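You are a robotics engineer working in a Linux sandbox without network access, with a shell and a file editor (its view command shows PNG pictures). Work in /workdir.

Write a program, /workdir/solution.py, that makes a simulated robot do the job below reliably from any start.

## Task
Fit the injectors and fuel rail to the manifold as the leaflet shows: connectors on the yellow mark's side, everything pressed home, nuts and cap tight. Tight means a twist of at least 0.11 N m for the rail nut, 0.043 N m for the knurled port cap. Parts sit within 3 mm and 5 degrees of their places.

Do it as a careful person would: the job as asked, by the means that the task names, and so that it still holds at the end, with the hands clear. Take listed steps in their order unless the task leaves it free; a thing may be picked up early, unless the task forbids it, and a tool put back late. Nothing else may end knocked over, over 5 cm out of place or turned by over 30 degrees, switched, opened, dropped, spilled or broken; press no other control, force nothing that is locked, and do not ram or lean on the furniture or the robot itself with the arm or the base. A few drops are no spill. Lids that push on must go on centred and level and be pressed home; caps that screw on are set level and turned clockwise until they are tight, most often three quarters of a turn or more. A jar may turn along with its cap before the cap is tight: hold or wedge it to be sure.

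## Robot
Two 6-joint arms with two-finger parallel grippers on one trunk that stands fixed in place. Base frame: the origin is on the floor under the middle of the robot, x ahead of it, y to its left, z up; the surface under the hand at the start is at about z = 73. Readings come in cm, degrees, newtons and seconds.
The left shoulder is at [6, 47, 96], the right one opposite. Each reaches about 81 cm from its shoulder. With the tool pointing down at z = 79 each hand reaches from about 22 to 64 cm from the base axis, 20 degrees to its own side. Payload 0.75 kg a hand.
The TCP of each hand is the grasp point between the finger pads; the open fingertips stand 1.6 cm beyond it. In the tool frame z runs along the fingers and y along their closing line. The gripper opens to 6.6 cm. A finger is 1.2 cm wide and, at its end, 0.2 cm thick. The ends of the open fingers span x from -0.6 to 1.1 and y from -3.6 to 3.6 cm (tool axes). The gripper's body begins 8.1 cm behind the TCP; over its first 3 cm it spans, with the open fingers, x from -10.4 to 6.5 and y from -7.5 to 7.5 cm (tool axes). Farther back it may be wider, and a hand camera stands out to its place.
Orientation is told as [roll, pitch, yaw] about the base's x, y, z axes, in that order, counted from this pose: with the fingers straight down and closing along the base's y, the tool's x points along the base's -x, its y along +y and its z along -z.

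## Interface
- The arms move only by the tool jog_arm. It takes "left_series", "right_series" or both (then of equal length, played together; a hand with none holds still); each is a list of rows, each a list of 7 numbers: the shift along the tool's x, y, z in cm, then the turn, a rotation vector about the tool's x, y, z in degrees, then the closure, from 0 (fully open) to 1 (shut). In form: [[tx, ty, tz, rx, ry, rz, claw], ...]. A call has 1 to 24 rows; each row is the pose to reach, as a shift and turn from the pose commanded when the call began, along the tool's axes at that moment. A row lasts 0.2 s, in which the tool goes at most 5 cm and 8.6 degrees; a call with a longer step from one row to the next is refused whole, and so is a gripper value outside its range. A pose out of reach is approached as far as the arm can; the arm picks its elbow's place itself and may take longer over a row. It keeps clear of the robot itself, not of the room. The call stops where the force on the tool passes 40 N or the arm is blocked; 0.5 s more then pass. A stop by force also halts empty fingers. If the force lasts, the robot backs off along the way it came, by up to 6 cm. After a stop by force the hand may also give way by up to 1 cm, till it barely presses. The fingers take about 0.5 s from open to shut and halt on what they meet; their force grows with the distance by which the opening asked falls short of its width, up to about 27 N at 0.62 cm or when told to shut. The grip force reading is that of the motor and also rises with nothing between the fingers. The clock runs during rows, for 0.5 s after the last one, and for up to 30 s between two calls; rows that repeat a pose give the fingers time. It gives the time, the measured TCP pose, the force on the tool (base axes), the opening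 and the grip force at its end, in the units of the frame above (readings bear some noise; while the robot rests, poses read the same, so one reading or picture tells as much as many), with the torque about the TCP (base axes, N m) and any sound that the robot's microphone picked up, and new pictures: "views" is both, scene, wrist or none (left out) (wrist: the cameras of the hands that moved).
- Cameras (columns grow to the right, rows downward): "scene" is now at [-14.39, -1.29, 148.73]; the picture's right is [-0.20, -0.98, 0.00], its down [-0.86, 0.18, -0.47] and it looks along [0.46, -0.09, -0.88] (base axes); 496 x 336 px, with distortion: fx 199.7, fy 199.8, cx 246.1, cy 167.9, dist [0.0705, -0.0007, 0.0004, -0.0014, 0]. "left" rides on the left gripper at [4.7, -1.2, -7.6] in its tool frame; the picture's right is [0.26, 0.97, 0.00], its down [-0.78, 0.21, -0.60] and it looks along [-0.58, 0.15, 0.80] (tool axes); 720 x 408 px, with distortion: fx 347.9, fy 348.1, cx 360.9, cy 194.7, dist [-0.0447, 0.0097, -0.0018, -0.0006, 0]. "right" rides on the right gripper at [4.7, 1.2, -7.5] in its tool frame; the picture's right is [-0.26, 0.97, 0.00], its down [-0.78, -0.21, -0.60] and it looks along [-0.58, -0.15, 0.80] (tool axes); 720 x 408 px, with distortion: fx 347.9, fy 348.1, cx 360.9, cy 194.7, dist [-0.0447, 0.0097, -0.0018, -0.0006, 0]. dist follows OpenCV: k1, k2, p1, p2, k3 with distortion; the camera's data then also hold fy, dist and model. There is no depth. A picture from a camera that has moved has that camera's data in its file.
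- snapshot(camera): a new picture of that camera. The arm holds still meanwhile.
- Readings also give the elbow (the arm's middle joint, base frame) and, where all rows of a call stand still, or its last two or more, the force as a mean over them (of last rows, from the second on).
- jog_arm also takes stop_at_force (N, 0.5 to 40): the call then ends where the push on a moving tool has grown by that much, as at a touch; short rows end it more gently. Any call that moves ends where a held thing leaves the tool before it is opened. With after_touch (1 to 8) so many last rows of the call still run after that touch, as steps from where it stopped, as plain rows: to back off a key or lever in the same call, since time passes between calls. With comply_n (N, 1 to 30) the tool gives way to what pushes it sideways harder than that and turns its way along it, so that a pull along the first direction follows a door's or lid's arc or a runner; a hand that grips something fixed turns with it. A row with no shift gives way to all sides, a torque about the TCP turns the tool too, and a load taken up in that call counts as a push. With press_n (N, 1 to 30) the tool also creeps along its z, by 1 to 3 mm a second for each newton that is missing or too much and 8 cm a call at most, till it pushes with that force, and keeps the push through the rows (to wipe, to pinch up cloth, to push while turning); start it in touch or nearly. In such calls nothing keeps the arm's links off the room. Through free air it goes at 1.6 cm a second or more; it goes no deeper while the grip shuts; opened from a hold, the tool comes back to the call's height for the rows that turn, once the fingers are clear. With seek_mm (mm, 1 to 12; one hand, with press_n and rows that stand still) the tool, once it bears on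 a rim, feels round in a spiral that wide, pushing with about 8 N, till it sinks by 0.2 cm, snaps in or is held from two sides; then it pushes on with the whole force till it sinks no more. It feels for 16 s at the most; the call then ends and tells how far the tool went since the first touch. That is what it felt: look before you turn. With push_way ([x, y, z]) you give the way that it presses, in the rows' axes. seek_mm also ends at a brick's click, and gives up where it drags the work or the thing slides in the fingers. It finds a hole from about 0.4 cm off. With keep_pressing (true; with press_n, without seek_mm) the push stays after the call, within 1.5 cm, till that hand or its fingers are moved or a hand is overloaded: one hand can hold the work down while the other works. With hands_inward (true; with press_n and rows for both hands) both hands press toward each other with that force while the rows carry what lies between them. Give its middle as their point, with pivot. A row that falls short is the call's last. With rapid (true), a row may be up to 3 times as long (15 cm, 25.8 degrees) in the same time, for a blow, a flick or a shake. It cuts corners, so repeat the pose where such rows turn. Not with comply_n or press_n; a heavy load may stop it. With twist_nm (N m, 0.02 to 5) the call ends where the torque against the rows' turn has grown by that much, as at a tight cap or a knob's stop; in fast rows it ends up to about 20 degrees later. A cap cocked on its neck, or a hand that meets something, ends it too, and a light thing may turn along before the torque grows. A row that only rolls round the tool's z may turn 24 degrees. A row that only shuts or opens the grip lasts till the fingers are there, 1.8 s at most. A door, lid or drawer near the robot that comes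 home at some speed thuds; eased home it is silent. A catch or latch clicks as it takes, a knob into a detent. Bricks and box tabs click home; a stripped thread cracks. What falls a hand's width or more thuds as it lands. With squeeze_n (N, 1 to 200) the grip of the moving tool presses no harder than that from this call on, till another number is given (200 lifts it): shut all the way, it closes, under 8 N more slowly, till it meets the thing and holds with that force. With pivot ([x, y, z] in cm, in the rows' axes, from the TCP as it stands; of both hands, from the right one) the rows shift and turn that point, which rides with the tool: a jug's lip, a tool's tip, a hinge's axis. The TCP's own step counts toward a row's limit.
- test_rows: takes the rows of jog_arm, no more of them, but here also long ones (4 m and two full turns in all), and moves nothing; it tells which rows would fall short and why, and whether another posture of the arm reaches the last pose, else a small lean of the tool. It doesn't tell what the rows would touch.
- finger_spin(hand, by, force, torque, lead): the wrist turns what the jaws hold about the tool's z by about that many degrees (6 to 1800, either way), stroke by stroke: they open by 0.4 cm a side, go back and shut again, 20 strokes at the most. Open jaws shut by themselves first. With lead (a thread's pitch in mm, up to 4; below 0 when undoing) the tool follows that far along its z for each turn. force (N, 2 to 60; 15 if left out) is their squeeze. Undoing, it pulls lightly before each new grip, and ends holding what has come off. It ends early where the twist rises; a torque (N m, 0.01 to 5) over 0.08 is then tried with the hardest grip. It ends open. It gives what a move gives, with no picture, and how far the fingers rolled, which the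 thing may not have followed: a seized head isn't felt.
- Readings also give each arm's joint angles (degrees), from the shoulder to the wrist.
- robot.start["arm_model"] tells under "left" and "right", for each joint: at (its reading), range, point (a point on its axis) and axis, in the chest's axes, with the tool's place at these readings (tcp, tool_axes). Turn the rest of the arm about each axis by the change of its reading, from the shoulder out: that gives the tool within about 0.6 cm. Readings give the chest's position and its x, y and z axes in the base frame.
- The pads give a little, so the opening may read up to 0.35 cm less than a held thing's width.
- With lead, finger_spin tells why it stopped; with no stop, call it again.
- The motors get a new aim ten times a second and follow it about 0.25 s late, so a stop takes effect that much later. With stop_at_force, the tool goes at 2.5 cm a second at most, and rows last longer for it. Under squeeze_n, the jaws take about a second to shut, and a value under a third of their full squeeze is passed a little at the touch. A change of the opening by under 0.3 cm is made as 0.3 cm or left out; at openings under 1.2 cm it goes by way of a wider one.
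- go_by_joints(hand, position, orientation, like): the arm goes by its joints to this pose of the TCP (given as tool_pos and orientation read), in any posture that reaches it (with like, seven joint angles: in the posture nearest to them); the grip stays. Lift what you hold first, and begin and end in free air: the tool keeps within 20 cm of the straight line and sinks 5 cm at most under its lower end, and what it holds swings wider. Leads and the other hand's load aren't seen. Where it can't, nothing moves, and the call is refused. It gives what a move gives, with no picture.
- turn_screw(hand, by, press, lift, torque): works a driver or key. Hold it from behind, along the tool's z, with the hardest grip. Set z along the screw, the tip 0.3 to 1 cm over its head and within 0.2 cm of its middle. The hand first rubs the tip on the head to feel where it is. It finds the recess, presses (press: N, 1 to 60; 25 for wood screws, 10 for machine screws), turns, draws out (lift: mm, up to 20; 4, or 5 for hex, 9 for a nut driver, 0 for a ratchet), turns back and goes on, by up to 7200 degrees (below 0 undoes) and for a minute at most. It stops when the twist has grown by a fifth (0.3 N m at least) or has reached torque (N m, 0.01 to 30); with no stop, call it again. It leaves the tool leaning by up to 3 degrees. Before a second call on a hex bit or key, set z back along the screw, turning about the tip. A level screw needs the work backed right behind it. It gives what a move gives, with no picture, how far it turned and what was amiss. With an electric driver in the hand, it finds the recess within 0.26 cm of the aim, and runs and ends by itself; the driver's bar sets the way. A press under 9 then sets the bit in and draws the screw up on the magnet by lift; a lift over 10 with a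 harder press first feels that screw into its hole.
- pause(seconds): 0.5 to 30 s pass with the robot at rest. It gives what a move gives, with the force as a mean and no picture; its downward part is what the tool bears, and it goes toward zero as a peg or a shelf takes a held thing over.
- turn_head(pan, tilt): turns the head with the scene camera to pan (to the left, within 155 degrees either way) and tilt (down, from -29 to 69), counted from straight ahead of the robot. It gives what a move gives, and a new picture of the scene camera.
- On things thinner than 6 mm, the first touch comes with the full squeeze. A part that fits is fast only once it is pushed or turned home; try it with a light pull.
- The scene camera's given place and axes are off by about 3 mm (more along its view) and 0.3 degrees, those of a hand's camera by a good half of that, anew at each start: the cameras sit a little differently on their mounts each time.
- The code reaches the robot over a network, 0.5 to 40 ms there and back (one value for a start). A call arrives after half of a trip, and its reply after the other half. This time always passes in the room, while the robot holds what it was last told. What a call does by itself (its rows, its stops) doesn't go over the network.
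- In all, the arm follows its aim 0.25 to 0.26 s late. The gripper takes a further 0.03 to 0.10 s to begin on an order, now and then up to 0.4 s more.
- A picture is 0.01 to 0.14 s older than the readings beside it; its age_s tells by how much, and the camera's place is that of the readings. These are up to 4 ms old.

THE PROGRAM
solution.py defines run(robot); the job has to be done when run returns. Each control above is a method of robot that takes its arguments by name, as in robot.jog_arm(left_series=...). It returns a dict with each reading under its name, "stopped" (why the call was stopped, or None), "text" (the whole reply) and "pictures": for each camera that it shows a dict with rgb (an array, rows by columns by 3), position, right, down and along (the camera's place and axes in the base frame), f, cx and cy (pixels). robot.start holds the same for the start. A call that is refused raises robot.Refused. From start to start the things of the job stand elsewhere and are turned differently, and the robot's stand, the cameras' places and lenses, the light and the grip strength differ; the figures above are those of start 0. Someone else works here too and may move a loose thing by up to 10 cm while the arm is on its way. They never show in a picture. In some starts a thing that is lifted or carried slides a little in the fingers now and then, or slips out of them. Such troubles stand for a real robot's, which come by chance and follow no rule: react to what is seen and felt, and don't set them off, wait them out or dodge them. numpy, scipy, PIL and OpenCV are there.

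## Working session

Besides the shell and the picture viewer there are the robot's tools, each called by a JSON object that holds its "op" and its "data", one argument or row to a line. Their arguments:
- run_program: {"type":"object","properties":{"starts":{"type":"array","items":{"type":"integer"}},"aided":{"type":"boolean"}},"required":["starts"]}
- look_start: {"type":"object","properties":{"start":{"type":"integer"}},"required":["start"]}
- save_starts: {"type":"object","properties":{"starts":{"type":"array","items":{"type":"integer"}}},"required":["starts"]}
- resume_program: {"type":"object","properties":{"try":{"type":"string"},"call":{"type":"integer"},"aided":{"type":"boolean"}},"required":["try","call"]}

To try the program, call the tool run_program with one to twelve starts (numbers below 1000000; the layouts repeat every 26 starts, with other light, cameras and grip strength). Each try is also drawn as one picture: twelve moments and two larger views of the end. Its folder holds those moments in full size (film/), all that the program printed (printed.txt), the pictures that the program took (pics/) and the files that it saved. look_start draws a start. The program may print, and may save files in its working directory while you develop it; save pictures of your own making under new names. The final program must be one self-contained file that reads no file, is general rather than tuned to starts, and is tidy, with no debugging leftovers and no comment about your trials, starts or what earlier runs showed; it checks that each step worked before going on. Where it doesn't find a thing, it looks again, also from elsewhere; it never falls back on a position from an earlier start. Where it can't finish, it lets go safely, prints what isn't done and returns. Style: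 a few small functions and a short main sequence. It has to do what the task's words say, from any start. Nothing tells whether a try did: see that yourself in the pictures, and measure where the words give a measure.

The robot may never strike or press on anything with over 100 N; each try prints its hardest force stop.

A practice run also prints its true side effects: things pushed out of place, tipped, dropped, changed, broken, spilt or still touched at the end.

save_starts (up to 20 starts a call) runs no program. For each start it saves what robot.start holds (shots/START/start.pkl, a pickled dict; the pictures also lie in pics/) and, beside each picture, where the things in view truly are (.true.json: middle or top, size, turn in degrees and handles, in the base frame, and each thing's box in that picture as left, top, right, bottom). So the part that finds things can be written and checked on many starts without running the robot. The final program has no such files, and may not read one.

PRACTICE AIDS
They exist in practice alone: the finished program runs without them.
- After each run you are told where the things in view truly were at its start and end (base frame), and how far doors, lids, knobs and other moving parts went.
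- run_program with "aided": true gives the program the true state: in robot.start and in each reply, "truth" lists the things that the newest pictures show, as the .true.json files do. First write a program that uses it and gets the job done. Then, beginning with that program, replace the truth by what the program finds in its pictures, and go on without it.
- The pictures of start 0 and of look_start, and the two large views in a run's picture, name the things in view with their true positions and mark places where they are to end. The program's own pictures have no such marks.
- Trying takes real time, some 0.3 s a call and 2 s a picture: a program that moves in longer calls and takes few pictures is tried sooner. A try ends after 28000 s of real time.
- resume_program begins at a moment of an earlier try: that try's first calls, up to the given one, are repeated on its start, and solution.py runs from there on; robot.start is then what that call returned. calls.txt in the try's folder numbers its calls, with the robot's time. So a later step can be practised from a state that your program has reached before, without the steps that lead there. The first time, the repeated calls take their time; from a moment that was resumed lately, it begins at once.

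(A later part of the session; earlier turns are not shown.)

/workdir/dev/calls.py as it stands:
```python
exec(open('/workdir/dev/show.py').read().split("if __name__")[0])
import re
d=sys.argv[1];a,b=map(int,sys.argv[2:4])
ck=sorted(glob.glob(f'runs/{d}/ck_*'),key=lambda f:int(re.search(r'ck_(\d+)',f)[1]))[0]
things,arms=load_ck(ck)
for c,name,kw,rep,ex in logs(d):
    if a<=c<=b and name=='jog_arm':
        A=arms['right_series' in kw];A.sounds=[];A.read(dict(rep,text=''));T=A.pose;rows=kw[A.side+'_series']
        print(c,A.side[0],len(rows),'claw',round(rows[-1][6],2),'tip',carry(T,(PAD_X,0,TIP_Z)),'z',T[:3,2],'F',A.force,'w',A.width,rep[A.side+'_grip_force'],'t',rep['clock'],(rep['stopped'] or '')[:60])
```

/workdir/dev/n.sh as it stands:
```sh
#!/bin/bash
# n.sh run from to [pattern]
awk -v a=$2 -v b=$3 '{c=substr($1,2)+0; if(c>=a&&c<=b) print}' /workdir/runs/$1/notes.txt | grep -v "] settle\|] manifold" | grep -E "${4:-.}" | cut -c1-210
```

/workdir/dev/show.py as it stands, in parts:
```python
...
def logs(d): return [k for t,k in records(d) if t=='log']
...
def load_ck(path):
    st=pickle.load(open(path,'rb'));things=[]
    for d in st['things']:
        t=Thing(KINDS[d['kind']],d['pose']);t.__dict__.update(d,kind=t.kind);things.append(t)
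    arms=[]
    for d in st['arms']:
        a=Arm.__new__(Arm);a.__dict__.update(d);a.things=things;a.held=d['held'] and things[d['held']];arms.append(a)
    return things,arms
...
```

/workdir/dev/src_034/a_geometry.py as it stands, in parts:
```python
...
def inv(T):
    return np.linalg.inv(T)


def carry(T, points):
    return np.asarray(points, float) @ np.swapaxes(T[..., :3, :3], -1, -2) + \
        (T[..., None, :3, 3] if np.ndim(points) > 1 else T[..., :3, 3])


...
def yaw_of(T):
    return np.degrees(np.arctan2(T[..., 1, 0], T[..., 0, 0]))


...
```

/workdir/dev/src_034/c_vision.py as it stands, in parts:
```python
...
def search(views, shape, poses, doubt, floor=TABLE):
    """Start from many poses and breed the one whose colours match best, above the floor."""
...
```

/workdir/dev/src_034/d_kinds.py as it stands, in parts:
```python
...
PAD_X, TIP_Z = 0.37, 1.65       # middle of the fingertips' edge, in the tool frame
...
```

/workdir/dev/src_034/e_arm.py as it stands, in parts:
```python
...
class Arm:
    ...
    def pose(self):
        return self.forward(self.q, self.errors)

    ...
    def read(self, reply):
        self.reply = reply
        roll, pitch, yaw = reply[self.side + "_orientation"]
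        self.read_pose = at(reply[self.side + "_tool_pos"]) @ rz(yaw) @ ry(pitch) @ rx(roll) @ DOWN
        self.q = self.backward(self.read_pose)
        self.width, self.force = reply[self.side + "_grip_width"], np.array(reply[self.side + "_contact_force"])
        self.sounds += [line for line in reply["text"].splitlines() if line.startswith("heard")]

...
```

```bash
cd /workdir; for d in runs/034_*; do r=${d#runs/}; echo == $r; dev/n.sh $r 100 9999 "check seat inj|to turn|plan stroke|DONE (inj|spa)|\] push" | awk '/DONE spa/{exit} /plan stroke/{ps=$4" p"$6} /to turn/{tt=$4} /push/{p=$0; sub(/.*push /,"",p)} /check seat/{prev=cur; match($0,/\] [0-9]+ -?[0-9.]+ \|/); cur=substr($0,RSTART+2,RLENGTH-4); match($0,/z \[.*yaw -?[0-9]+/); cur=cur" / "substr($0,RSTART,RLENGTH)} /DONE inj/{print $1, prev, "|", ps, tt, "|", cur, "|", p}' | tr -s ' ' | cut -c1-220; done
```

```text
== 034_start10
[549] 0 -2.59 / z [76.2, 83.2] tilt 0 yaw -93 | right p22.5 0.17 | 0 1.93 / z [76.1, 83.1] tilt 0 yaw -89 | 3.5 [ 5. 10. 15. 24.] [0.02 0.07 0.07 0.21] [-0.09 -0.24] [ 6.1 4.9 27.5]
[667] 0 -1.59 / z [76.2, 83.2] tilt 0 yaw -92 | left p7.5 0.1 | 1 4.2 / z [76.1, 83.1] tilt 0 yaw -86 | 2.1 [ 6. 11. 16. 18. 22.] [ 0.01 -0.01 0. 0.25 0.7 ] [-0.06 0.01] [ 6.9 -6.8 24. ]
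[767] 0 -1.49 / z [76.2, 83.2] tilt 0 yaw -92 | right p0.0 0.09 | 0 -2.55 / z [76.1, 83.1] tilt 0 yaw -93 | 2.7 [ 7. 9. 15. 18.] [0.02 0.05 0.08 0.36] [ 0.1 -0.04] [ 4.8 4.3 21. ]
[876] 0 1.61 / z [76.2, 83.2] tilt 0 yaw -88 | right p0.0 -0.31 | 0 0.15 / z [76.1, 83.1] tilt 0 yaw -90 | 6.0 [ 5. 9. 13. 15.] [0.01 0.03 0.06 0.4 ] [ 0.07 -0.04] [ 3.3 1.3 20.7]
== 034_start11
[583] 0 -1.64 / z [76.2, 83.2] tilt 0 yaw -92 | left p22.5 0.22 | 1 -1.07 / z [76.1, 83.1] tilt 0 yaw -91 | 2.0 [ 7. 12. 16. 20.] [0.02 0.03 0.05 0.28] [-0.04 -0.06] [ 1.5 -1.9 21.7]
[685] 0 0.76 / z [76.2, 83.2] tilt 0 yaw -89 | right p0.0 -0.76 | 1 -2.23 / z [76.1, 83.1] tilt 0 yaw -92 | 4.3 [ 7. 11. 16. 19.] [0.04 0.05 0.08 0.39] [ 0.07 -0.11] [ 2.4 2.7 23.6]
[780] 0 4.97 / z [76.2, 83.2] tilt 0 yaw -85 | right p7.5 -0.17 | 1 -0.47 / z [76.1, 83.1] tilt 0 yaw -90 | 2.0 [ 7. 14. 17.] [0.02 0.06 0.17] [ 0.13 -0.02] [-1.7 -1.3 19.4]
[874] 0 0.35 / z [76.2, 83.2] tilt 0 yaw -90 | right p7.5 -0.35 | 0 -0.06 / z [76.1, 83.1] tilt 0 yaw -90 | 6.0 [ 9. 11.] [0.03 0.14] [0.08 0.07] [ 1.3 0.1 16.8]
== 034_start14
[567] 0 3.68 / z [76.2, 83.2] tilt 0 yaw -86 | left p7.5 0.04 | 0 -0.97 / z [76.1, 83.1] tilt 0 yaw -90 | 2.0 [ 6. 9. 10. 17. 20.] [0.02 0.02 0.05 0.08 0.26] [-0.03 0.25] [ 6.2 -8. 22.4]
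[667] 0 0.55 / z [76.2, 83.2] tilt 0 yaw -90 | right p0.0 -0.55 | 0 4.0 / z [76.1, 83.1] tilt 0 yaw -86 | 5.4 [ 5. 10. 16. -2.] [0.01 0.03 0.11 0.45] [ 0.05 -0.03] [3.1 4.7 3.6]
[775] 0 1.1 / z [76.2, 83.2] tilt 0 yaw -89 | left p0.0 -0.01 | 0 -0.35 / z [76.1, 83.1] tilt 0 yaw -90 | 2.0 [ 5. 13. 12.] [0.01 0.05 0.27] [-0. 0.02] [-4.4 3.4 14.5]
[849] 0 -2.01 / z [76.2, 83.2] tilt 0 yaw -92 | left p0.0 0.01 | 0 -0.05 / z [76.1, 83.1] tilt 0 yaw -90 | 5.1 [ 6. 13. 17.] [0.03 0.03 0.17] [0.09 0.05] [ 2.5 -1.6 22.3]
== 034_start17
[474] 0 -0.77 / z [76.2, 83.2] tilt 0 yaw -90 | right p15.0 0.77 | 0 0.33 / z [76.1, 83.1] tilt 0 yaw -90 | 2.3 [ 8. 13. 16. 20.] [0.01 0.02 0.02 0.1 ] [-0.02 -0.01] [ 2.9 4.6 22.6]
[578] 1 2.8 / z [76.2, 83.2] tilt 0 yaw -88 | right p0.0 0.11 | 1 -0.77 / z [76.1, 83.1] tilt 0 yaw -91 | 2.0 [ 6. 11. 18. 22.] [0.01 0.02 0.04 0.16] [0.08 0.04] [ 6.9 8.2 23.6]
[676] 0 0.86 / z [76.2, 83.2] tilt 0 yaw -89 | left p0.0 -0.86 | 0 1.42 / z [76.1, 83.1] tilt 0 yaw -89 | 6.0 [ 7. 12. 13.] [-0.01 -0.02 0.08] [-0. 0.01] [-0.7 1.2 19.2]
[760] 0 0.44 / z [76.2, 83.2] tilt 0 yaw -90 | right p7.5 -0.44 | 0 -0.44 / z [76.1, 83.1] tilt 0 yaw -91 | 4.5 [ 8. 12. 17.] [0.02 0.02 0.14] [-0.02 0.02] [ 5.6 5.3 21.5]
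== 034_start20
[548] 0 1.07 / z [76.2, 83.2] tilt 0 yaw -89 | right p7.5 -0.04 | 0 0.51 / z [76.1, 83.1] tilt 0 yaw -90 | 2.0 [ 7. 14. 18.] [0.01 0.03 0.16] [ 0.06 -0.09] [ 3.5 6.3 20.3]
[647] 0 -2.92 / z [76.2, 83.2] tilt 0 yaw -93 | right p0.0 0.12 | 1 -1.09 / z [76.1, 83.1] tilt 0 yaw -91 | 5.7 [ 3. 9. 14. 18.] [0.01 0.02 0.03 0.12] [-0.01 -0.01] [-5.1 -5.7 23.8]
[787] 0 -1.62 / z [76.2, 83.2] tilt 0 yaw -92 | right p7.5 -0.06 | 0 0.66 / z [76.1, 83.1] tilt 0 yaw -90 | 2.0 [ 5. 11. 19.] [0.02 0.04 0.15] [ 0.11 -0.06] [ 5.3 3. 20.9]
[902] 0 -1.73 / z [76.2, 83.2] tilt 0 yaw -92 | right p7.5 0.02 | 0 -4.71 / z [76.1, 83.1] tilt 0 yaw -94 | 3.8 [ 9. 12.] [0.04 0.13] [-0. 0.19] [-2.4 0.2 16. ]
== 034_start5
[518] 0 0.74 / z [76.2, 83.2] tilt 0 yaw -90 | right p30.0 -0.74 | 0 1.42 / z [76.1, 83.1] tilt 0 yaw -88 | 3.4 [ 6. 12. 14.] [0.03 0.07 0.19] [ 0.05 -0.04] [ 1.1 1. 17.7]
[625] 0 -0.01 / z [76.2, 83.2] tilt 0 yaw -90 | left p30.0 0.01 | 0 -0.15 / z [76.1, 83.1] tilt 0 yaw -90 | 2.3 [ 7. 14. 18. 21.] [0.02 0.05 0.09 0.23] [-0.04 0.03] [ 8.7 -8.2 23.7]
[716] 0 1.07 / z [76.2, 83.2] tilt 0 yaw -89 | right p15.0 -0.11 | 1 0.58 / z [76.1, 83.1] tilt 0 yaw -90 | 2.1 [ 3. 9. 14. 15.] [0.01 0.03 0.06 0.14] [-0.17 -0.1 ] [ 0.8 0.6 17.3]
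[791] 0 -1.9 / z [76.2, 83.2] tilt 0 yaw -93 | left p15.0 0.08 | 0 -0.55 / z [76.1, 83.1] tilt 0 yaw -90 | 3.8 [ 2. 7. 14. 16.] [0.01 0.04 0.06 0.17] [-0.13 0.07] [11.6 -8.6 19.7]
== 034_start8
[540] 0 -0.24 / z [76.2, 83.2] tilt 0 yaw -91 | right p0.0 0.24 | 0 -0.08 / z [76.1, 83.1] tilt 0 yaw -90 | 3.1 [10. 12. 17. 22. 24.] [0.02 0.04 0.05 0.08 0.2 ] [ 0.05 -0.07] [ 0.2 -0.9 26.8]
[632] 0 0.83 / z [76.2, 83.2] tilt 0 yaw -90 | right p7.5 -0.83 | 1 0.92 / z [76.1, 83.1] tilt 0 yaw -90 | 6.0 [ 7. 10. 12.] [0.02 0.03 0.14] [-0.01 0.04] [ 0.9 0. 18.4]
[723] 0 -0.91 / z [76.2, 83.2] tilt 0 yaw -91 | right p7.5 0.91 | 0 -0.52 / z [76.1, 83.1] tilt 0 yaw -91 | 6.0 [ 7. 13. 14.] [0.03 0.06 0.14] [ 0.09 -0.04] [-2. -1.4 20.2]
[813] 0 -0.72 / z [76.2, 83.2] tilt 0 yaw -91 | right p7.5 0.72 | 0 -0.25 / z [76.1, 83.1] tilt 0 yaw -91 | 6.0 [ 8. 12.] [0.03 0.15] [ 0.01 -0.07] [ 5.7 1.3 17.8]
== 034_start9
[576] 0 2.04 / z [76.2, 83.2] tilt 0 yaw -87 | left p45.0 -0.06 | 1 1.53 / z [76.1, 83.1] tilt 0 yaw -89 | 5.0 [ 5. 8. 12. 17.] [0.03 0.05 0.08 0.31] [-0.01 0.11] [ 2.9 -2.8 21.6]
[663] 0 4.1 / z [76.2, 83.2] tilt 0 yaw -86 | right p30.0 -0.27 | 0 -0.61 / z [76.1, 83.1] tilt 0 yaw -91 | 2.0 [ 7. 12. 16. 19.] [0.03 0.05 0.06 0.23] [0.05 0.02] [-4. -5. 20.8]
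[767] 1 0.07 / z [76.2, 83.2] tilt 0 yaw -91 | right p15.0 -0.08 | 0 -2.18 / z [76.1, 83.1] tilt 0 yaw -92 | 3.0 [ 7. 12. 16. 18.] [0.03 0.05 0.07 0.29] [-0.05 -0.01] [ 0.2 -0.4 21.1]
[874] 0 -2.03 / z [76.2, 83.2] tilt 0 yaw -92 | right p0.0 0.14 | 0 4.34 / z [76.1, 83.1] tilt 0 yaw -86 | 3.0 [ 7. 10. 17. 15.] [0.03 0.05 0.07 0.63] [-0.14 -0.08] [-2.2 -1.3 17.7]
```

```bash
cd /workdir && grep -h "check seat" runs/034_*/notes.txt | grep -v injector | sed -E 's/\| true \[[^]]*\]//; s/mine-true.*//' | awk '{k=$4" "$5; n[k]++; if(!(k in m)||$8<m[k])m[k]=$8; if(!(k in s)||$7<s[k])s[k]=$7; if($8>M[k])M[k]=$8} END{for(k in n) print k,n[k],"share min",s[k],"match",m[k],M[k]}' | sort; grep -h "DONE" runs/034_*/notes.txt | sed -E 's/\| true \[[^]]*\]//; s/yaw.*//; s/^\[[0-9]+\] //' | sort | uniq -c
```

```text
cap True 7 share min 0.91 match 0.64 0.76
nut True 15 share min 0.74 match 0.66 0.73
rail False 5 share min 0.65 match 0.32 0.38
rail True 7 share min 0.76 match 0.57 0.71
regulator False 1 share min 0.04 match 0.22 0.22
regulator True 6 share min 0.89 match 0.63 0.72
seal True 32 share min 0.88 match 0.64 0.73
spacer True 16 share min 0.9 match 0.63 0.73
      6 DONE cap  z [85.5, 87.0] tilt 0 
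     32 DONE injector  z [76.1, 83.1] tilt 0 
     12 DONE nut  z [85.0, 86.0] tilt 0 
      6 DONE rail  z [81.8, 86.5] tilt 0 
      6 DONE regulator  z [85.1, 90.3] tilt 0 
     25 DONE seal  z [76.8, 77.9] tilt 0 
      1 DONE seal  z [76.8, 77.9] tilt 1 
      1 DONE seal  z [76.8, 78.0] tilt 2 
      3 DONE seal  z [76.8, 78.0] tilt 3 
      1 DONE seal  z [76.8, 78.0] tilt 4 
      1 DONE seal  z [76.8, 78.1] tilt 5 
     16 DONE spacer  z [82.0, 84.5] tilt 0 
```

```bash
cd /workdir && cat > dev/t92.py <<'EOF'
exec(open('/workdir/dev/show.py').read().split("if __name")[0])
import re,os
for d in sorted(glob.glob(f'runs/{sys.argv[1]}_*')):
    run=os.path.basename(d);L=open(d+'/notes.txt').read().split('\n')
    LG={c:(name,kw,rep) for c,name,kw,rep,ex in logs(run)}
    things,arms=load_ck(sorted(glob.glob(f'{d}/ck_*'),key=lambda f:int(re.search(r'ck_(\d+)',f)[1]))[0])
    ys=[]
    for l in L:
        w=l.split()
        if len(w)<3: continue
        if w[1:3]==['plan','stroke']: side,p,c0=w[3],w[5],int(w[0][1:-1])
        if 'check seat inj' in l: ys.append(float(re.search(r'(\S+) \|',l)[1]))
        if w[1]=='push': c1=int(w[0][1:-1])
        if 'DONE inj' in l and (abs(ys[-1])>1.8 or len(sys.argv)>2):
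            A=arms[side=='right'];A.sounds=[];row=[];T0=None
            for c in range(c0,c1+4):
                if LG[c][0]!='jog_arm' or side+'_series' not in LG[c][1]: continue
                shut=lambda c:LG[c][0]=='jog_arm' and LG[c][1].get(side+'_series',[[0]*7])[-1][6]==1
                if T0 is None and not shut(c+1): continue
                A.read(dict(LG[c][2],text=''))
                if T0 is None: T0=A.pose
                D=A.pose@inv(T0);tip=carry(T0,(PAD_X,0,1.2));sh=(carry(D,tip)-tip)@T0[:3,:3]
                row.append(f"{yaw_of(D):.1f}({sh[0]:.2f} {sh[1]:.2f} {sh[2]:.2f} w{A.width:.2f})")
            print(run[4:],c1,side,p,ys[-2:],*row)
EOF
python3 dev/t92.py 034
```

```text
start10 540 right 22.5 [-2.59, 1.93] 0.0(-0.00 -0.00 -0.00 w2.29) -0.1(0.01 0.05 -0.06 w1.22) 2.3(0.04 0.12 -0.06 w1.22) 2.6(0.04 0.13 -0.04 w1.22) 2.5(0.01 0.14 -0.00 w1.22) 2.6(-0.01 0.12 -0.00 w1.22) 2.8(-0.29 0.09 0.04 w1.22) 2.9(-0.30 0.08 0.01 w1.22) 2.5(-0.10 0.21 0.01 w2.32) 2.9(0.99 0.14 -2.59 w2.32)
start10 658 left 7.5 [-1.59, 4.2] -0.0(-0.00 0.00 -0.00 w2.29) 0.0(0.02 -0.04 0.03 w1.22) 1.5(0.04 -0.06 0.06 w1.22) 1.7(0.06 -0.05 0.08 w1.22) 1.7(0.10 -0.03 0.06 w1.22) 1.7(0.09 -0.03 0.07 w1.22) 1.6(-0.05 -0.05 0.31 w1.22) 1.7(-0.13 -0.05 0.75 w1.12) 1.2(-0.12 -0.01 0.74 w1.12) 1.7(0.09 -0.01 0.50 w2.32) 1.8(0.52 -0.07 -2.45 w2.32)
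start10 757 right 0.0 [-1.49, -2.55] 0.0(0.00 -0.00 -0.00 w2.25) -0.0(-0.01 -0.09 0.09 w1.22) 1.4(-0.01 -0.09 0.08 w1.22) 1.7(0.02 -0.07 0.11 w1.22) 1.7(-0.02 -0.09 0.13 w1.22) 1.7(0.04 -0.16 0.16 w1.22) 1.6(-0.03 0.01 0.45 w1.22) 1.6(-0.03 0.03 0.45 w1.22) 1.6(-0.03 0.05 0.62 w2.32) 1.6(-0.06 0.00 -2.33 w2.32)
start11 676 right 0.0 [0.76, -2.23] 0.0(0.00 0.00 0.00 w2.21) -0.1(0.00 0.11 0.15 w1.22) 0.0(-0.03 0.10 0.19 w1.22) -0.1(-0.01 0.08 0.20 w1.22) 0.0(-0.03 0.11 0.23 w1.22) -0.1(0.07 -0.01 0.54 w1.09) -0.2(0.04 0.01 0.52 w1.09) -0.1(0.01 0.11 0.50 w2.31) -0.1(0.21 0.21 -2.32 w2.31)
start14 659 right 0.0 [0.55, 4.0] 0.0(0.00 -0.00 0.00 w2.29) -0.0(-0.01 0.05 0.03 w1.22) -0.0(-0.04 0.05 0.04 w1.22) -0.0(-0.07 0.06 0.06 w1.22) -0.0(-0.05 0.06 0.14 w1.22) -0.4(0.01 0.01 0.48 w1.11) 0.0(-0.06 0.20 0.50 w2.29) 0.2(0.16 0.27 -2.07 w2.29) 20.7(0.76 2.36 -7.60 w6.59)
start20 893 right 7.5 [-1.73, -4.71] -0.0(-0.00 0.00 -0.00 w2.27) -0.0(0.01 0.01 0.01 w1.23) 1.7(0.03 0.01 0.03 w1.23) 2.1(0.02 0.04 0.07 w1.23) 2.1(-0.04 0.18 0.16 w1.23) 2.1(-0.05 0.19 0.16 w1.23) 2.1(-0.05 0.19 0.16 w2.33) 2.1(0.34 0.39 -2.87 w2.33)
start9 758 right 15.0 [0.07, -2.18] 0.0(-0.00 -0.00 0.00 w2.21) -0.0(0.10 -0.05 0.13 w1.21) 0.1(0.06 -0.02 0.17 w1.21) 0.1(0.07 -0.03 0.19 w1.21) 0.2(0.10 -0.00 0.20 w1.21) -0.0(0.23 -0.04 0.39 w1.21) -0.0(0.16 -0.04 0.37 w1.19) -0.0(0.14 -0.06 0.40 w2.29) -0.1(-0.42 -0.08 -2.15 w2.29)
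start9 865 right 0.0 [-2.03, 4.34] -0.0(0.00 -0.00 0.00 w2.21) -0.1(-0.06 -0.02 0.04 w1.21) 1.8(-0.05 -0.03 0.04 w1.21) 2.0(-0.05 -0.05 0.07 w1.21) 2.0(-0.09 -0.02 0.09 w1.21) 2.0(-0.13 0.00 0.11 w1.21) 1.9(-0.17 0.09 0.66 w1.08) 1.7(-0.12 0.02 0.61 w1.06) 2.1(-0.23 0.11 0.61 w2.27) 2.1(-0.34 0.22 -2.14 w2.27)
```

```bash
cd /workdir && a=$(grep "before rail" runs/034_start11/notes.txt | tr -dc '0-9 ' | awk '{print $1}'); dev/n.sh 034_start11 $a 9999 | grep -v "no view\|travel room" | sed -E 's/mine-true//' | head -70 | cut -c1-190
```

```text
[962] check seat spacer True 2 0.9 0.68 [ 0.06 -0.04  0.19] 0 177.23 | true [45.7, -23.0] z [82.0, 84.5] tilt 0 yaw -14  [0.4 0.1 0.1]
[962] DONE spacer | true [45.7, -23.0] z [82.0, 84.5] tilt 0 yaw -14  [ 0.3  0.1 -0.1]
[962] CHECKPOINT before rail cpu 175
[968] inspect rail [0.5] [ 27.85 -15.    72.96] 0.07 | true [29.8, -14.1] z [73.0, 77.7] tilt 0 yaw -90  [ 0.2 -0.   0. ]
[968] plan rail right direct cost 0.0 0.2 pitch 22.5 top True hold w2.20s0
[971] hover 0.71 0.89 [ 0.06 -0.05  0.02] [-0.19 -1.24 -0.03]
[974] hover 0.7 0.86 [ 0.01 -0.02 -0.01] [-0.29 -0.12 -0.  ]
[978] shut 2.15 30.4 [-0.1  -0.02  0.02] [0.18 0.02 0.22]
[981] in hand 0.94 [-0.01 -0.06 -0.  ] [-1.33 -0.38  0.03]
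[981]    in hand 3 | true [29.8, -14.0] z [75.9, 80.7] tilt 1 yaw -90  [ 0.2 -0.1 -0.1]
[984] in hand 0.94 [-0.02  0.    0.01] [ 0.    0.08 -0.01]
[984]    in hand 1 | true [43.5, -14.0] z [85.7, 90.8] tilt 3 yaw -90  [ 0.3 -0.1 -0. ]
[989] in hand 0.92 [-0.01 -0.    0.01] [-0.16 -0.06 -0.01]
[989]    in hand 0 | true [43.6, -14.1] z [84.1, 89.3] tilt 3 yaw -90  [ 0.3 -0.   0. ]
[994] in hand 0.89 [-0.01  0.02  0.03] [ 0.1   0.27 -0.17]
[994]    in hand 0 | true [43.6, -14.0] z [82.3, 87.3] tilt 2 yaw -90  [ 0.3 -0.1 -0. ]
[994] lowered [ 0.01 -0.02  0.78] [2.9 2.7 5.8]
[1007] push 6.0 [ 0. 13. 14. 19. 10. 12. 10.  8. 10. 12. 16. 22.] [0.53 0.76 0.76 0.79 2.25 2.55 3.22 3.81 4.12 4.44 4.49 5.  ] [-0.47 -0.86] [ 9.2 -2.  28.5]
[1011]    ! jog_arm heard: pop | stopped in row 4 (right hand): the force on the tool passed its limit at 49 N (the readings are from after the stop); 
[1011] TROUBLE the right arm was stopped: stopped in row 4 (right hand): the force on the tool passed its limit at 49 N (the readings are from after the stop); the commanded pose is now the 
[1011] CHECKPOINT trouble cpu 178
[1018] check seat rail False 2 0.67 0.35 [0.07 0.01 0.49] 5 -1.98 | true [43.2, -14.0] z [81.5, 89.0] tilt 6 yaw -94  [ 0.7 -0.1 -1.2]
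[1024] inspect rail [0.04 0.03 0.04] [36.79 -9.21 74.24] 5.66 | true [43.2, -14.0] z [81.5, 89.0] tilt 6 yaw -94  [ 0.7 -0.1 -1.2]
[1033] find rail missing 0 [0.   0.12 0.   0.   0.   0.  ]
[1039] inspect rail [ 0. -0.  0.] [ 45.07 -27.81  72.98] 0.17 | true [43.2, -14.0] z [81.5, 89.0] tilt 6 yaw -94  [  4.4 -16.2  -9.9]
[1049] find rail missing 0 [0.24 0.07 0.25 0.01]
[1055] inspect rail [0. 0. 0.] [ 47.19 -13.62  73.09] 0.38 | true [43.2, -14.0] z [81.5, 89.0] tilt 6 yaw -94  [-5.2  5.8 -8. ]
[1064] find rail missing 1 [0. 0. 0. 0.]
[1152] find rail missing 1 [0.   0.   0.03 0.  ]
[1152] TROUBLE no loose rail was found
[1152] CHECKPOINT trouble cpu 197
[1158] check seat rail False 2 0.65 0.33 [-0.04  0.17  0.18] 5 -0.27 | true [43.2, -14.0] z [81.5, 89.0] tilt 6 yaw -94  [ 0.7 -0.1 -1.2]
[1240] find rail missing 1 [0.   0.   0.06 0.  ]
[1240] TROUBLE no loose rail was found
[1240] CHECKPOINT trouble cpu 203
[1246] check seat rail False 2 0.66 0.33 [-0.06  0.16  0.19] 5 -0.19 | true [43.2, -14.0] z [81.5, 89.0] tilt 6 yaw -94  [ 0.7 -0.1 -1.2]
[1329] find rail missing 0 [0.   0.24 0.   0.03]
[1335] inspect rail [0.03 0.03 0.03] [32.49 -7.35 72.96] 0.13 | true [43.2, -14.0] z [81.5, 89.0] tilt 6 yaw -94  [-5.3  2.5 -9.8]
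[1344] find rail missing 1 [0.09 0.   0.   0.05 0.   0.  ]
[1344] find rail missing 0 [0.   0.04 0.   0.31]
[1350] inspect rail [0.03 0.03 0.03] [33.22 -8.29 72.9 ] 1.06 | true [43.2, -14.0] z [81.5, 89.0] tilt 6 yaw -94  [-4.3  1.7 -8. ]
[1359] find rail missing 1 [0.06 0.   0.   0.01 0.05 0.   0.   0.02]
[1359] find rail missing 0 [0.   0.04 0.   0.2 ]
[1365] inspect rail [0. 0. 0.] [ 49.06 -13.05  72.99] 0.44 | true [43.2, -14.0] z [81.5, 89.0] tilt 6 yaw -94  [-5.5  0.1 -9.8]
[1374] find rail missing 1 [0.   0.01 0.   0.01]
[1374] find rail missing 1 [0.   0.04 0.   0.04]
[1374] TROUBLE no loose rail was found
[1374] CHECKPOINT trouble cpu 234
[1380] check seat rail False 2 0.67 0.38 [-0.01  0.06  0.44] 5 -2.44 | true [43.2, -14.0] z [81.5, 89.0] tilt 6 yaw -94  [ 0.7 -0.1 -1.2]
[1463] find rail missing 1 [0. 0.]
[1463] TROUBLE no loose rail was found
[1463] CHECKPOINT trouble cpu 239
[1469] check seat rail False 2 0.68 0.32 [0.17 0.05 0.36] 3 -1.24 | true [43.2, -14.0] z [81.5, 89.0] tilt 6 yaw -94  [ 0.7 -0.1 -1.2]
[1554] find rail missing 1 [0. 0.]
[1554] TROUBLE no loose rail was found
[1554] CHECKPOINT trouble cpu 244
[1560] check seat rail True 2 0.77 0.57 [-0.01  0.04  0.66] 7 -2.59 | true [43.2, -14.0] z [81.5, 89.0] tilt 6 yaw -94  [ 0.2  0.1 -0.6]
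[1563] before press | true [43.2, -14.0] z [81.5, 89.0] tilt 6 yaw -94  [ 0.7 -0.1 -1.2]
[1570] UNSETTLED [-20.4  -11.1  -11.5  -13.5    0.19]
[1574] push 6.0 [19. 22. 26.] [0.03 0.1  0.14] [ 0.09 -0.02] [-2.9 -2.9 32.4]
[1575] pressed 1.2 tilt 7.84
[1576] TROUBLE the rail is not down on its seat
[1577] cpu 246.01
```

```bash
cd /workdir && a=$(grep "before rail" runs/034_start14/notes.txt | tr -dc '0-9 ' | awk '{print $1}'); dev/n.sh 034_start14 $a 9999 | grep -v "no view" | sed -E 's/mine-true//' | head -90 | cut -c1-190
```

```text
[1056] check seat spacer True 2 0.9 0.63 [-0.   -0.04  0.1 ] 0 0.0 | true [45.7, 13.0] z [82.0, 84.5] tilt 0 yaw -118  [0.1 0.6 0. ]
[1056] DONE spacer | true [45.7, 13.0] z [82.0, 84.5] tilt 0 yaw -118  [ 0.1  0.6 -0.1]
[1056] CHECKPOINT before rail cpu 205
[1063] inspect rail [0.56] [ 32.35 -10.4   72.98] 0.13 | true [30.1, -11.9] z [73.0, 77.7] tilt 0 yaw 90  [0.1 0.6 0. ]
[1063] plan rail right direct cost 0.03 0.46 pitch 22.5 top True hold w2.20s0
[1066] hover 0.71 0.88 [-0.01 -0.03 -0.03] [-0.27 -0.32 -0.09]
[1069] hover 0.69 0.88 [0.05 0.01 0.02] [-0.12 -0.79  0.03]
[1072] shut 2.15 26.4 [ 0.1  -0.02  0.01] [ 0.04  0.31 -0.1 ]
[1075] in hand 0.91 [ 0.08 -0.04 -0.03] [-1.83 -0.1  -0.21]
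[1075]    in hand 3 | true [29.9, -12.1] z [75.3, 80.6] tilt 1 yaw 90  [ 0.2  0.6 -0.1]
[1076]    ! jog_arm stopped in row 3 (right hand): the held thing left the tool; 
[1076] TROUBLE the rail slipped from the fingers
[1076] CHECKPOINT trouble cpu 206
[1084] inspect rail [0.52] [ 33.18 -10.56  73.04] 0.35 | true [30.8, -11.8] z [73.0, 77.7] tilt 0 yaw 86  [0.5 0.4 0.1]
[1084] plan rail right direct cost 0.61 1.51 pitch 22.5 top True hold w2.20s0
[1087] hover 0.68 0.88 [ 0.12  0.07 -0.11] [-0.2  -2.18 -0.02]
[1090] hover 0.69 0.88 [ 0.04  0.01 -0.08] [ 0.31 -0.74 -0.  ]
[1093] shut 2.18 26.0 [-0.07 -0.08 -0.05] [-0.19 -0.24  0.29]
[1096] in hand 0.94 [ 0.06 -0.05  0.08] [-1.82 -0.39  0.02]
[1096]    in hand 4 | true [30.8, -11.9] z [75.3, 80.2] tilt 1 yaw 86  [ 0.5  0.5 -0.1]
[1097]    ! jog_arm stopped in row 10 (right hand): the held thing left the tool; 
[1097] TROUBLE the rail slipped from the fingers
[1097] CHECKPOINT trouble cpu 208
[1105] inspect rail [0.14 0.14 0.11] [34.48 -6.28 73.04] 0.84 | true [34.7, -7.2] z [73.0, 79.5] tilt 90 yaw 118  [-1.8 -1.2 23.2]
[1114] find rail missing 0 [0.14 0.12]
[1120] inspect rail [0.15 0.14 0.14] [33.87 -4.13 72.78] 0.37 | true [34.7, -7.2] z [73.0, 79.5] tilt 90 yaw 118  [-0.3  2.2 -1.9]
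[1129] find rail missing 0 [0.11 0.09]
[1135] inspect rail [0.08 0.1  0.09] [32.48 -3.07 71.96] 5.59 | true [34.7, -7.2] z [73.0, 79.5] tilt 90 yaw 118  [-1.3  2.3 -1.7]
[1144] find rail missing 1 [0.1  0.13]
[1225] find rail missing 1 [0.13 0.06 0.09 0.06]
[1225] TROUBLE no loose rail was found
[1225] CHECKPOINT trouble cpu 222
[1313] find rail missing 0 [0.14 0.11 0.13 0.11]
[1319] inspect rail [0.12 0.13 0.12] [32.96 -2.97 72.93] 0.28 | true [34.7, -7.2] z [73.0, 79.5] tilt 90 yaw 118  [ 0.3  1.5 -1.1]
[1328] find rail missing 0 [0.12 0.12]
[1334] inspect rail [0.13 0.16 0.16] [34.54 -5.95 71.84] 0.38 | true [34.7, -7.2] z [73.0, 79.5] tilt 90 yaw 118  [-0.3  2.  -1.4]
[1343] find rail missing 1 [0.12 0.12]
[1343] find rail missing 0 [0.05 0.06 0.13 0.11]
[1349] inspect rail [0.13 0.21 0.22] [36.63 -9.93 73.09] 0.48 | true [34.7, -7.2] z [73.0, 79.5] tilt 90 yaw 118  [ 1.6 -3.3 -1. ]
[1349] plan rail right direct cost 0.55 1.44 pitch 22.5 top True hold w2.20s0
[1352] hover 0.37 0.6 [ 0.1  -0.1  -0.04] [ 0.18 -2.09  0.05]
[1352] TROUBLE the rail is no longer where it was
[1352] CHECKPOINT trouble cpu 238
[1358] inspect rail [0.14 0.1  0.14] [ 38.95 -13.55  72.24] 10.02 | true [34.7, -7.2] z [73.0, 79.5] tilt 90 yaw 118  [ 1.6 -3.3 -1. ]
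[1367] find rail missing 0 [0.14 0.13]
[1373] inspect rail [0.15 0.19 0.13] [33.98 -6.02 71.8 ] 9.99 | true [34.7, -7.2] z [73.0, 79.5] tilt 90 yaw 118  [ 3.9 -5.  -1. ]
[1382] find rail missing 0 [0.13 0.16]
[1388] inspect rail [0.18 0.16 0.18] [33.01 -3.07 72.94] 0.36 | true [34.7, -7.2] z [73.0, 79.5] tilt 90 yaw 118  [-0.5  3.1 -2. ]
[1397] find rail missing 0 [0.15 0.17]
[1403] inspect rail [0.13 0.12 0.12] [33.56 -2.55 72.25] 15.26 | true [34.7, -7.2] z [73.0, 79.5] tilt 90 yaw 118  [-0.7  2.8 -1.3]
[1412] find rail missing 1 [0.15 0.15]
[1496] find rail missing 0 [0.12 0.04 0.12 0.11]
[1502] inspect rail [0.18 0.2  0.12] [36.13 -9.03 73.09] 0.1 | true [34.7, -7.2] z [73.0, 79.5] tilt 90 yaw 118  [ 1.1 -2.4 -0.9]
[1502] plan rail right direct cost 0.37 0.9 pitch 22.5 top True hold w2.20s0
[1505] hover 0.4 0.55 [0.01 0.07 0.  ] [ 0.47 -1.88  0.02]
[1505] TROUBLE the rail is no longer where it was
[1505] CHECKPOINT trouble cpu 259
[1511] inspect rail [0.11 0.14 0.1 ] [ 38.22 -13.39  72.98] 0.32 | true [34.7, -7.2] z [73.0, 79.5] tilt 90 yaw 118  [ 1.1 -2.4 -0.9]
[1520] find rail missing 0 [0.12 0.13]
[1526] inspect rail [0.12 0.11 0.16] [33.68 -4.67 72.65] 0.77 | true [34.7, -7.2] z [73.0, 79.5] tilt 90 yaw 118  [ 3.9 -4.9 -1.1]
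[1535] find rail missing 0 [0.14 0.17]
[1541] inspect rail [0.17 0.14 0.15] [33.35 -4.64 72.35] 11.18 | true [34.7, -7.2] z [73.0, 79.5] tilt 90 yaw 118  [-0.1  2.2 -2. ]
[1550] find rail missing 0 [0.13 0.14]
[1556] inspect rail [0.18 0.19 0.21] [ 37.37 -11.42  73.08] 0.32 | true [34.7, -7.2] z [73.0, 79.5] tilt 90 yaw 118  [ 2.4 -4.8 -0.9]
[1556] plan rail right relay cost 0.0 3.3 pitch 7.5 top True hold w2.20s0
[1560] hover 0.16 0.27 [0.07 0.01 0.22] [-0.19 -0.06 -0.1 ]
[1560] TROUBLE the rail is no longer where it was
[1560] CHECKPOINT trouble cpu 270
[1567] inspect rail [0.16 0.15 0.16] [34.89 -7.29 72.92] 0.43 | true [34.7, -7.2] z [73.0, 79.5] tilt 90 yaw 118  [ 2.4 -4.8 -0.9]
[1576] find rail missing 0 [0.11 0.09]
[1582] inspect rail [0.17 0.18 0.2 ] [33.03 -3.64 72.87] 0.35 | true [34.7, -7.2] z [73.0, 79.5] tilt 90 yaw 118  [-1.4  4.2 -1.1]
[1582] plan rail right direct cost 0.25 0.72 pitch 15.0 top True hold w2.20s0
[1585] hover 0.41 0.6 [-0.11 -0.11  0.1 ] [-1.07  2.64 -0.29]
[1588] hover 0.41 0.62 [ 0.07 -0.27 -0.27] [ 1.54  1.88 -0.08]
[1599] shut 1.85 26.0 [ 0.04 -0.01  0.17] [-0.14  0.37 -1.54]
[1602] SLID 0.54 [-0.34 -0.12 -0.07] [-0.55 11.54 -1.88]
[1602]    in hand 15 | true [35.1, -7.6] z [75.3, 82.3] tilt 92 yaw 119  [-1.   3.6 -1.2]
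[1606] in hand 0.65 [-0.01 -0.02 -0.05] [-0.77  0.08  0.07]
[1606]    in hand 1 | true [40.9, -0.3] z [82.8, 97.5] tilt 88 yaw 89  [ 2.1  3.9 -2.2]
[1606] TROUBLE the rail has slid too far in the fingers
[1607]    ! jog_arm stopped in row 5 (right hand): the force on the tool passed its limit at 40 N (the readings are from after the stop); 
[1607] cpu 275.85
```

```bash
cd /workdir && python3 dev/calls.py 034_start11 990 1012; python3 dev/calls.py 034_start14 1070 1098; python3 dev/show.py 034_start11 984 994 1015-1018 full; cp v/o.jpg v/o1.jpg;  python3 dev/show.py 034_start14 1075 1096 1100-1105 full; python3 -c "
import cv2,numpy as np
a,b=cv2.imread('v/o1.jpg'),cv2.imread('v/o.jpg');cv2.imwrite('v/o.jpg',cv2.resize(np.vstack([a,b]),None,fx=.8,fy=.8,interpolation=cv2.INTER_AREA))"
```

```text
990 r 4 claw 1.0 tip [ 41.83 -15.27  85.03] z [-0.02 -0.38 -0.92] F [2.  2.3 2.2] w 2.15 29.9 t 1494.7 
991 r 4 claw 1.0 tip [ 41.7  -15.27  84.9 ] z [-0.02 -0.39 -0.92] F [2.2 3.7 2.4] w 2.15 30.1 t 1496.0 
992 r 6 claw 1.0 tip [ 41.73 -15.25  83.8 ] z [-0.02 -0.39 -0.92] F [2.7 2.5 5.1] w 2.15 30.4 t 1497.7 
995 r 1 claw 1.0 tip [ 41.77 -15.28  83.73] z [-0.02 -0.39 -0.92] F [3.  1.7 7.7] w 2.15 29.8 t 1499.8 
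996 r 3 claw 1.0 tip [ 41.78 -15.32  83.2 ] z [-0.02 -0.39 -0.92] F [-0.1 -1.9  6.1] w 2.15 29.5 t 1500.9 
997 r 3 claw 1.0 tip [ 41.81 -15.33  82.96] z [-0.02 -0.39 -0.92] F [ 8.5  8.4 19.3] w 2.15 30.5 t 1502.0 
998 r 3 claw 1.0 tip [ 41.81 -15.33  82.95] z [-0.02 -0.38 -0.92] F [ -8.1 -11.1  20.1] w 2.15 29.3 t 1503.1 
999 r 3 claw 1.0 tip [ 41.81 -15.34  82.93] z [-0.02 -0.38 -0.92] F [-4.6 -6.9 24.9] w 2.15 29.6 t 1504.2 
1000 r 3 claw 1.0 tip [ 41.63 -15.52  81.47] z [-0.05 -0.39 -0.92] F [ 3.3 -0.2 16. ] w 1.85 29.8 t 1505.3 
1001 r 3 claw 1.0 tip [ 41.61 -15.52  81.16] z [-0.05 -0.38 -0.92] F [ 6.6  2.5 17.6] w 1.82 29.8 t 1506.5 
1002 r 3 claw 1.0 tip [ 41.53 -15.63  80.5 ] z [-0.06 -0.38 -0.92] F [13.2  7.3 16.5] w 1.65 29.9 t 1507.5 
1003 r 3 claw 1.0 tip [ 41.47 -15.79  79.92] z [-0.07 -0.38 -0.92] F [10.9  3.  13.9] w 1.52 30.0 t 1508.7 
1004 r 3 claw 1.0 tip [ 41.44 -15.86  79.6 ] z [-0.07 -0.38 -0.92] F [17.3 10.8 15.6] w 1.45 29.3 t 1509.8 
1005 r 3 claw 1.0 tip [ 41.32 -15.95  79.27] z [-0.09 -0.37 -0.92] F [14.7  6.5 18.4] w 1.39 30.1 t 1510.9 
1006 r 3 claw 1.0 tip [ 41.31 -15.97  79.22] z [-0.09 -0.37 -0.92] F [ 4.6 -5.3 21.6] w 1.39 30.2 t 1512.0 
1007 r 3 claw 1.0 tip [ 41.14 -16.09  78.7 ] z [-0.12 -0.36 -0.93] F [ 9.2 -2.  28.5] w 1.35 29.9 t 1513.1 
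1008 r 3 claw 1.0 tip [ 41.29 -16.63  79.45] z [-0.09 -0.42 -0.91] F [ -1.1  -5.5 -29.7] w 1.25 29.8 t 1514.2 
1009 r 4 claw 0.51 tip [ 41.   -15.41  81.22] z [-0.04 -0.41 -0.91] F [-0.3 -0.1 -7.7] w 3.27 0.1 t 1515.7 
1010 r 3 claw 0.51 tip [ 40.94 -15.46  83.24] z [-0.05 -0.41 -0.91] F [  1.8  -1.5 -19.8] w 3.33 2.5 t 1516.8 
1011 r 4 claw 0.51 tip [ 41.01 -15.27  84.09] z [-0.05 -0.4  -0.91] F [2.5 3.8 6.2] w 3.27 0.5 t 1518.0 stopped in row 4 (right hand): the force on the tool passed 
1012 r 2 claw 0.51 tip [ 40.8  -15.59  84.69] z [-0.07 -0.42 -0.91] F [ 0.5 -1.2 -7.4] w 3.3 0.6 t 1519.0 
1070 r 1 claw 0.52 tip [32.32 -9.64 75.42] z [ 0.01 -0.38 -0.92] F [1.8 3.4 3.6] w 3.18 0.0 t 1597.3 
1071 r 4 claw 0.52 tip [32.38 -9.74 74.85] z [ 0.02 -0.39 -0.92] F [ -7.7 -14.1   4.7] w 3.18 0.0 t 1598.7 
1072 r 4 claw 1.0 tip [32.39 -9.74 74.85] z [ 0.02 -0.39 -0.92] F [ -6.4 -11.7   4.9] w 2.15 26.4 t 1600.2 
1073 r 3 claw 1.0 tip [ 32.27 -10.01  77.35] z [ 0.01 -0.41 -0.91] F [  2.5   5.4 -10.4] w 2.15 26.4 t 1601.3 
1076 r 16 claw 1.0 tip [33.22 -8.07 82.94] z [ 0.06 -0.3  -0.95] F [-2.1 -3.5 -0.6] w 0.0 20.6 t 1604.4 stopped in row 3 (right hand): the held thing left the tool;
1077 r 4 claw 0.51 tip [33.22 -8.07 82.94] z [ 0.06 -0.3  -0.95] F [-2.6 -3.1 -0.6] w 3.18 0.1 t 1605.9 
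1078 r 3 claw 0.51 tip [33.17 -8.15 85.55] z [ 0.06 -0.31 -0.95] F [-0.2  0.5 -8.1] w 3.18 0.1 t 1607.0 
1079 r 6 claw 0.0 tip [ 24.55 -13.58 102.38] z [ 0.29 -0.18 -0.94] F [ 4.  12.9  3.1] w 6.59 0.2 t 1608.9 
1082 r 7 claw 0.0 tip [ 35.39 -20.97  99.67] z [-0.29  0.19 -0.94] F [-12.   -6.4  -5.2] w 6.59 0.1 t 1611.9 
1085 r 8 claw 0.52 tip [32.98 -5.8  79.65] z [-0.03 -0.39 -0.92] F [-10.4 -19.2   2.9] w 3.18 0.1 t 1615.7 
1088 r 3 claw 0.52 tip [33.54 -7.03 76.43] z [ 0.01 -0.39 -0.92] F [12.3 21.9 -6.9] w 3.18 0.1 t 1618.0 
1091 r 1 claw 0.52 tip [33.39 -7.59 75.33] z [ 0.02 -0.39 -0.92] F [11.1 20.4 -7.2] w 3.18 0.0 t 1620.0 
1092 r 4 claw 0.52 tip [33.51 -7.72 74.72] z [ 0.02 -0.38 -0.92] F [ -8.6 -16.1   4.2] w 3.18 0.1 t 1621.3 
1093 r 4 claw 1.0 tip [33.51 -7.63 74.72] z [ 0.02 -0.38 -0.92] F [-10.7 -19.    4.2] w 2.18 26.0 t 1622.8 
1094 r 4 claw 1.0 tip [33.4  -7.73 77.12] z [ 0.01 -0.39 -0.92] F [  2.3   2.7 -10.4] w 2.15 26.4 t 1624.2 
1097 r 17 claw 1.0 tip [34.88 -4.99 99.82] z [ 0.23 -0.01 -0.97] F [ -6.4 -10.2  -6.8] w 0.0 20.5 t 1628.6 stopped in row 10 (right hand): the held thing left the tool
1098 r 4 claw 0.5 tip [34.92 -4.84 99.79] z [ 0.23 -0.01 -0.97] F [ 0.4  0.9 -0.2] w 3.29 0.0 t 1630.1 
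```

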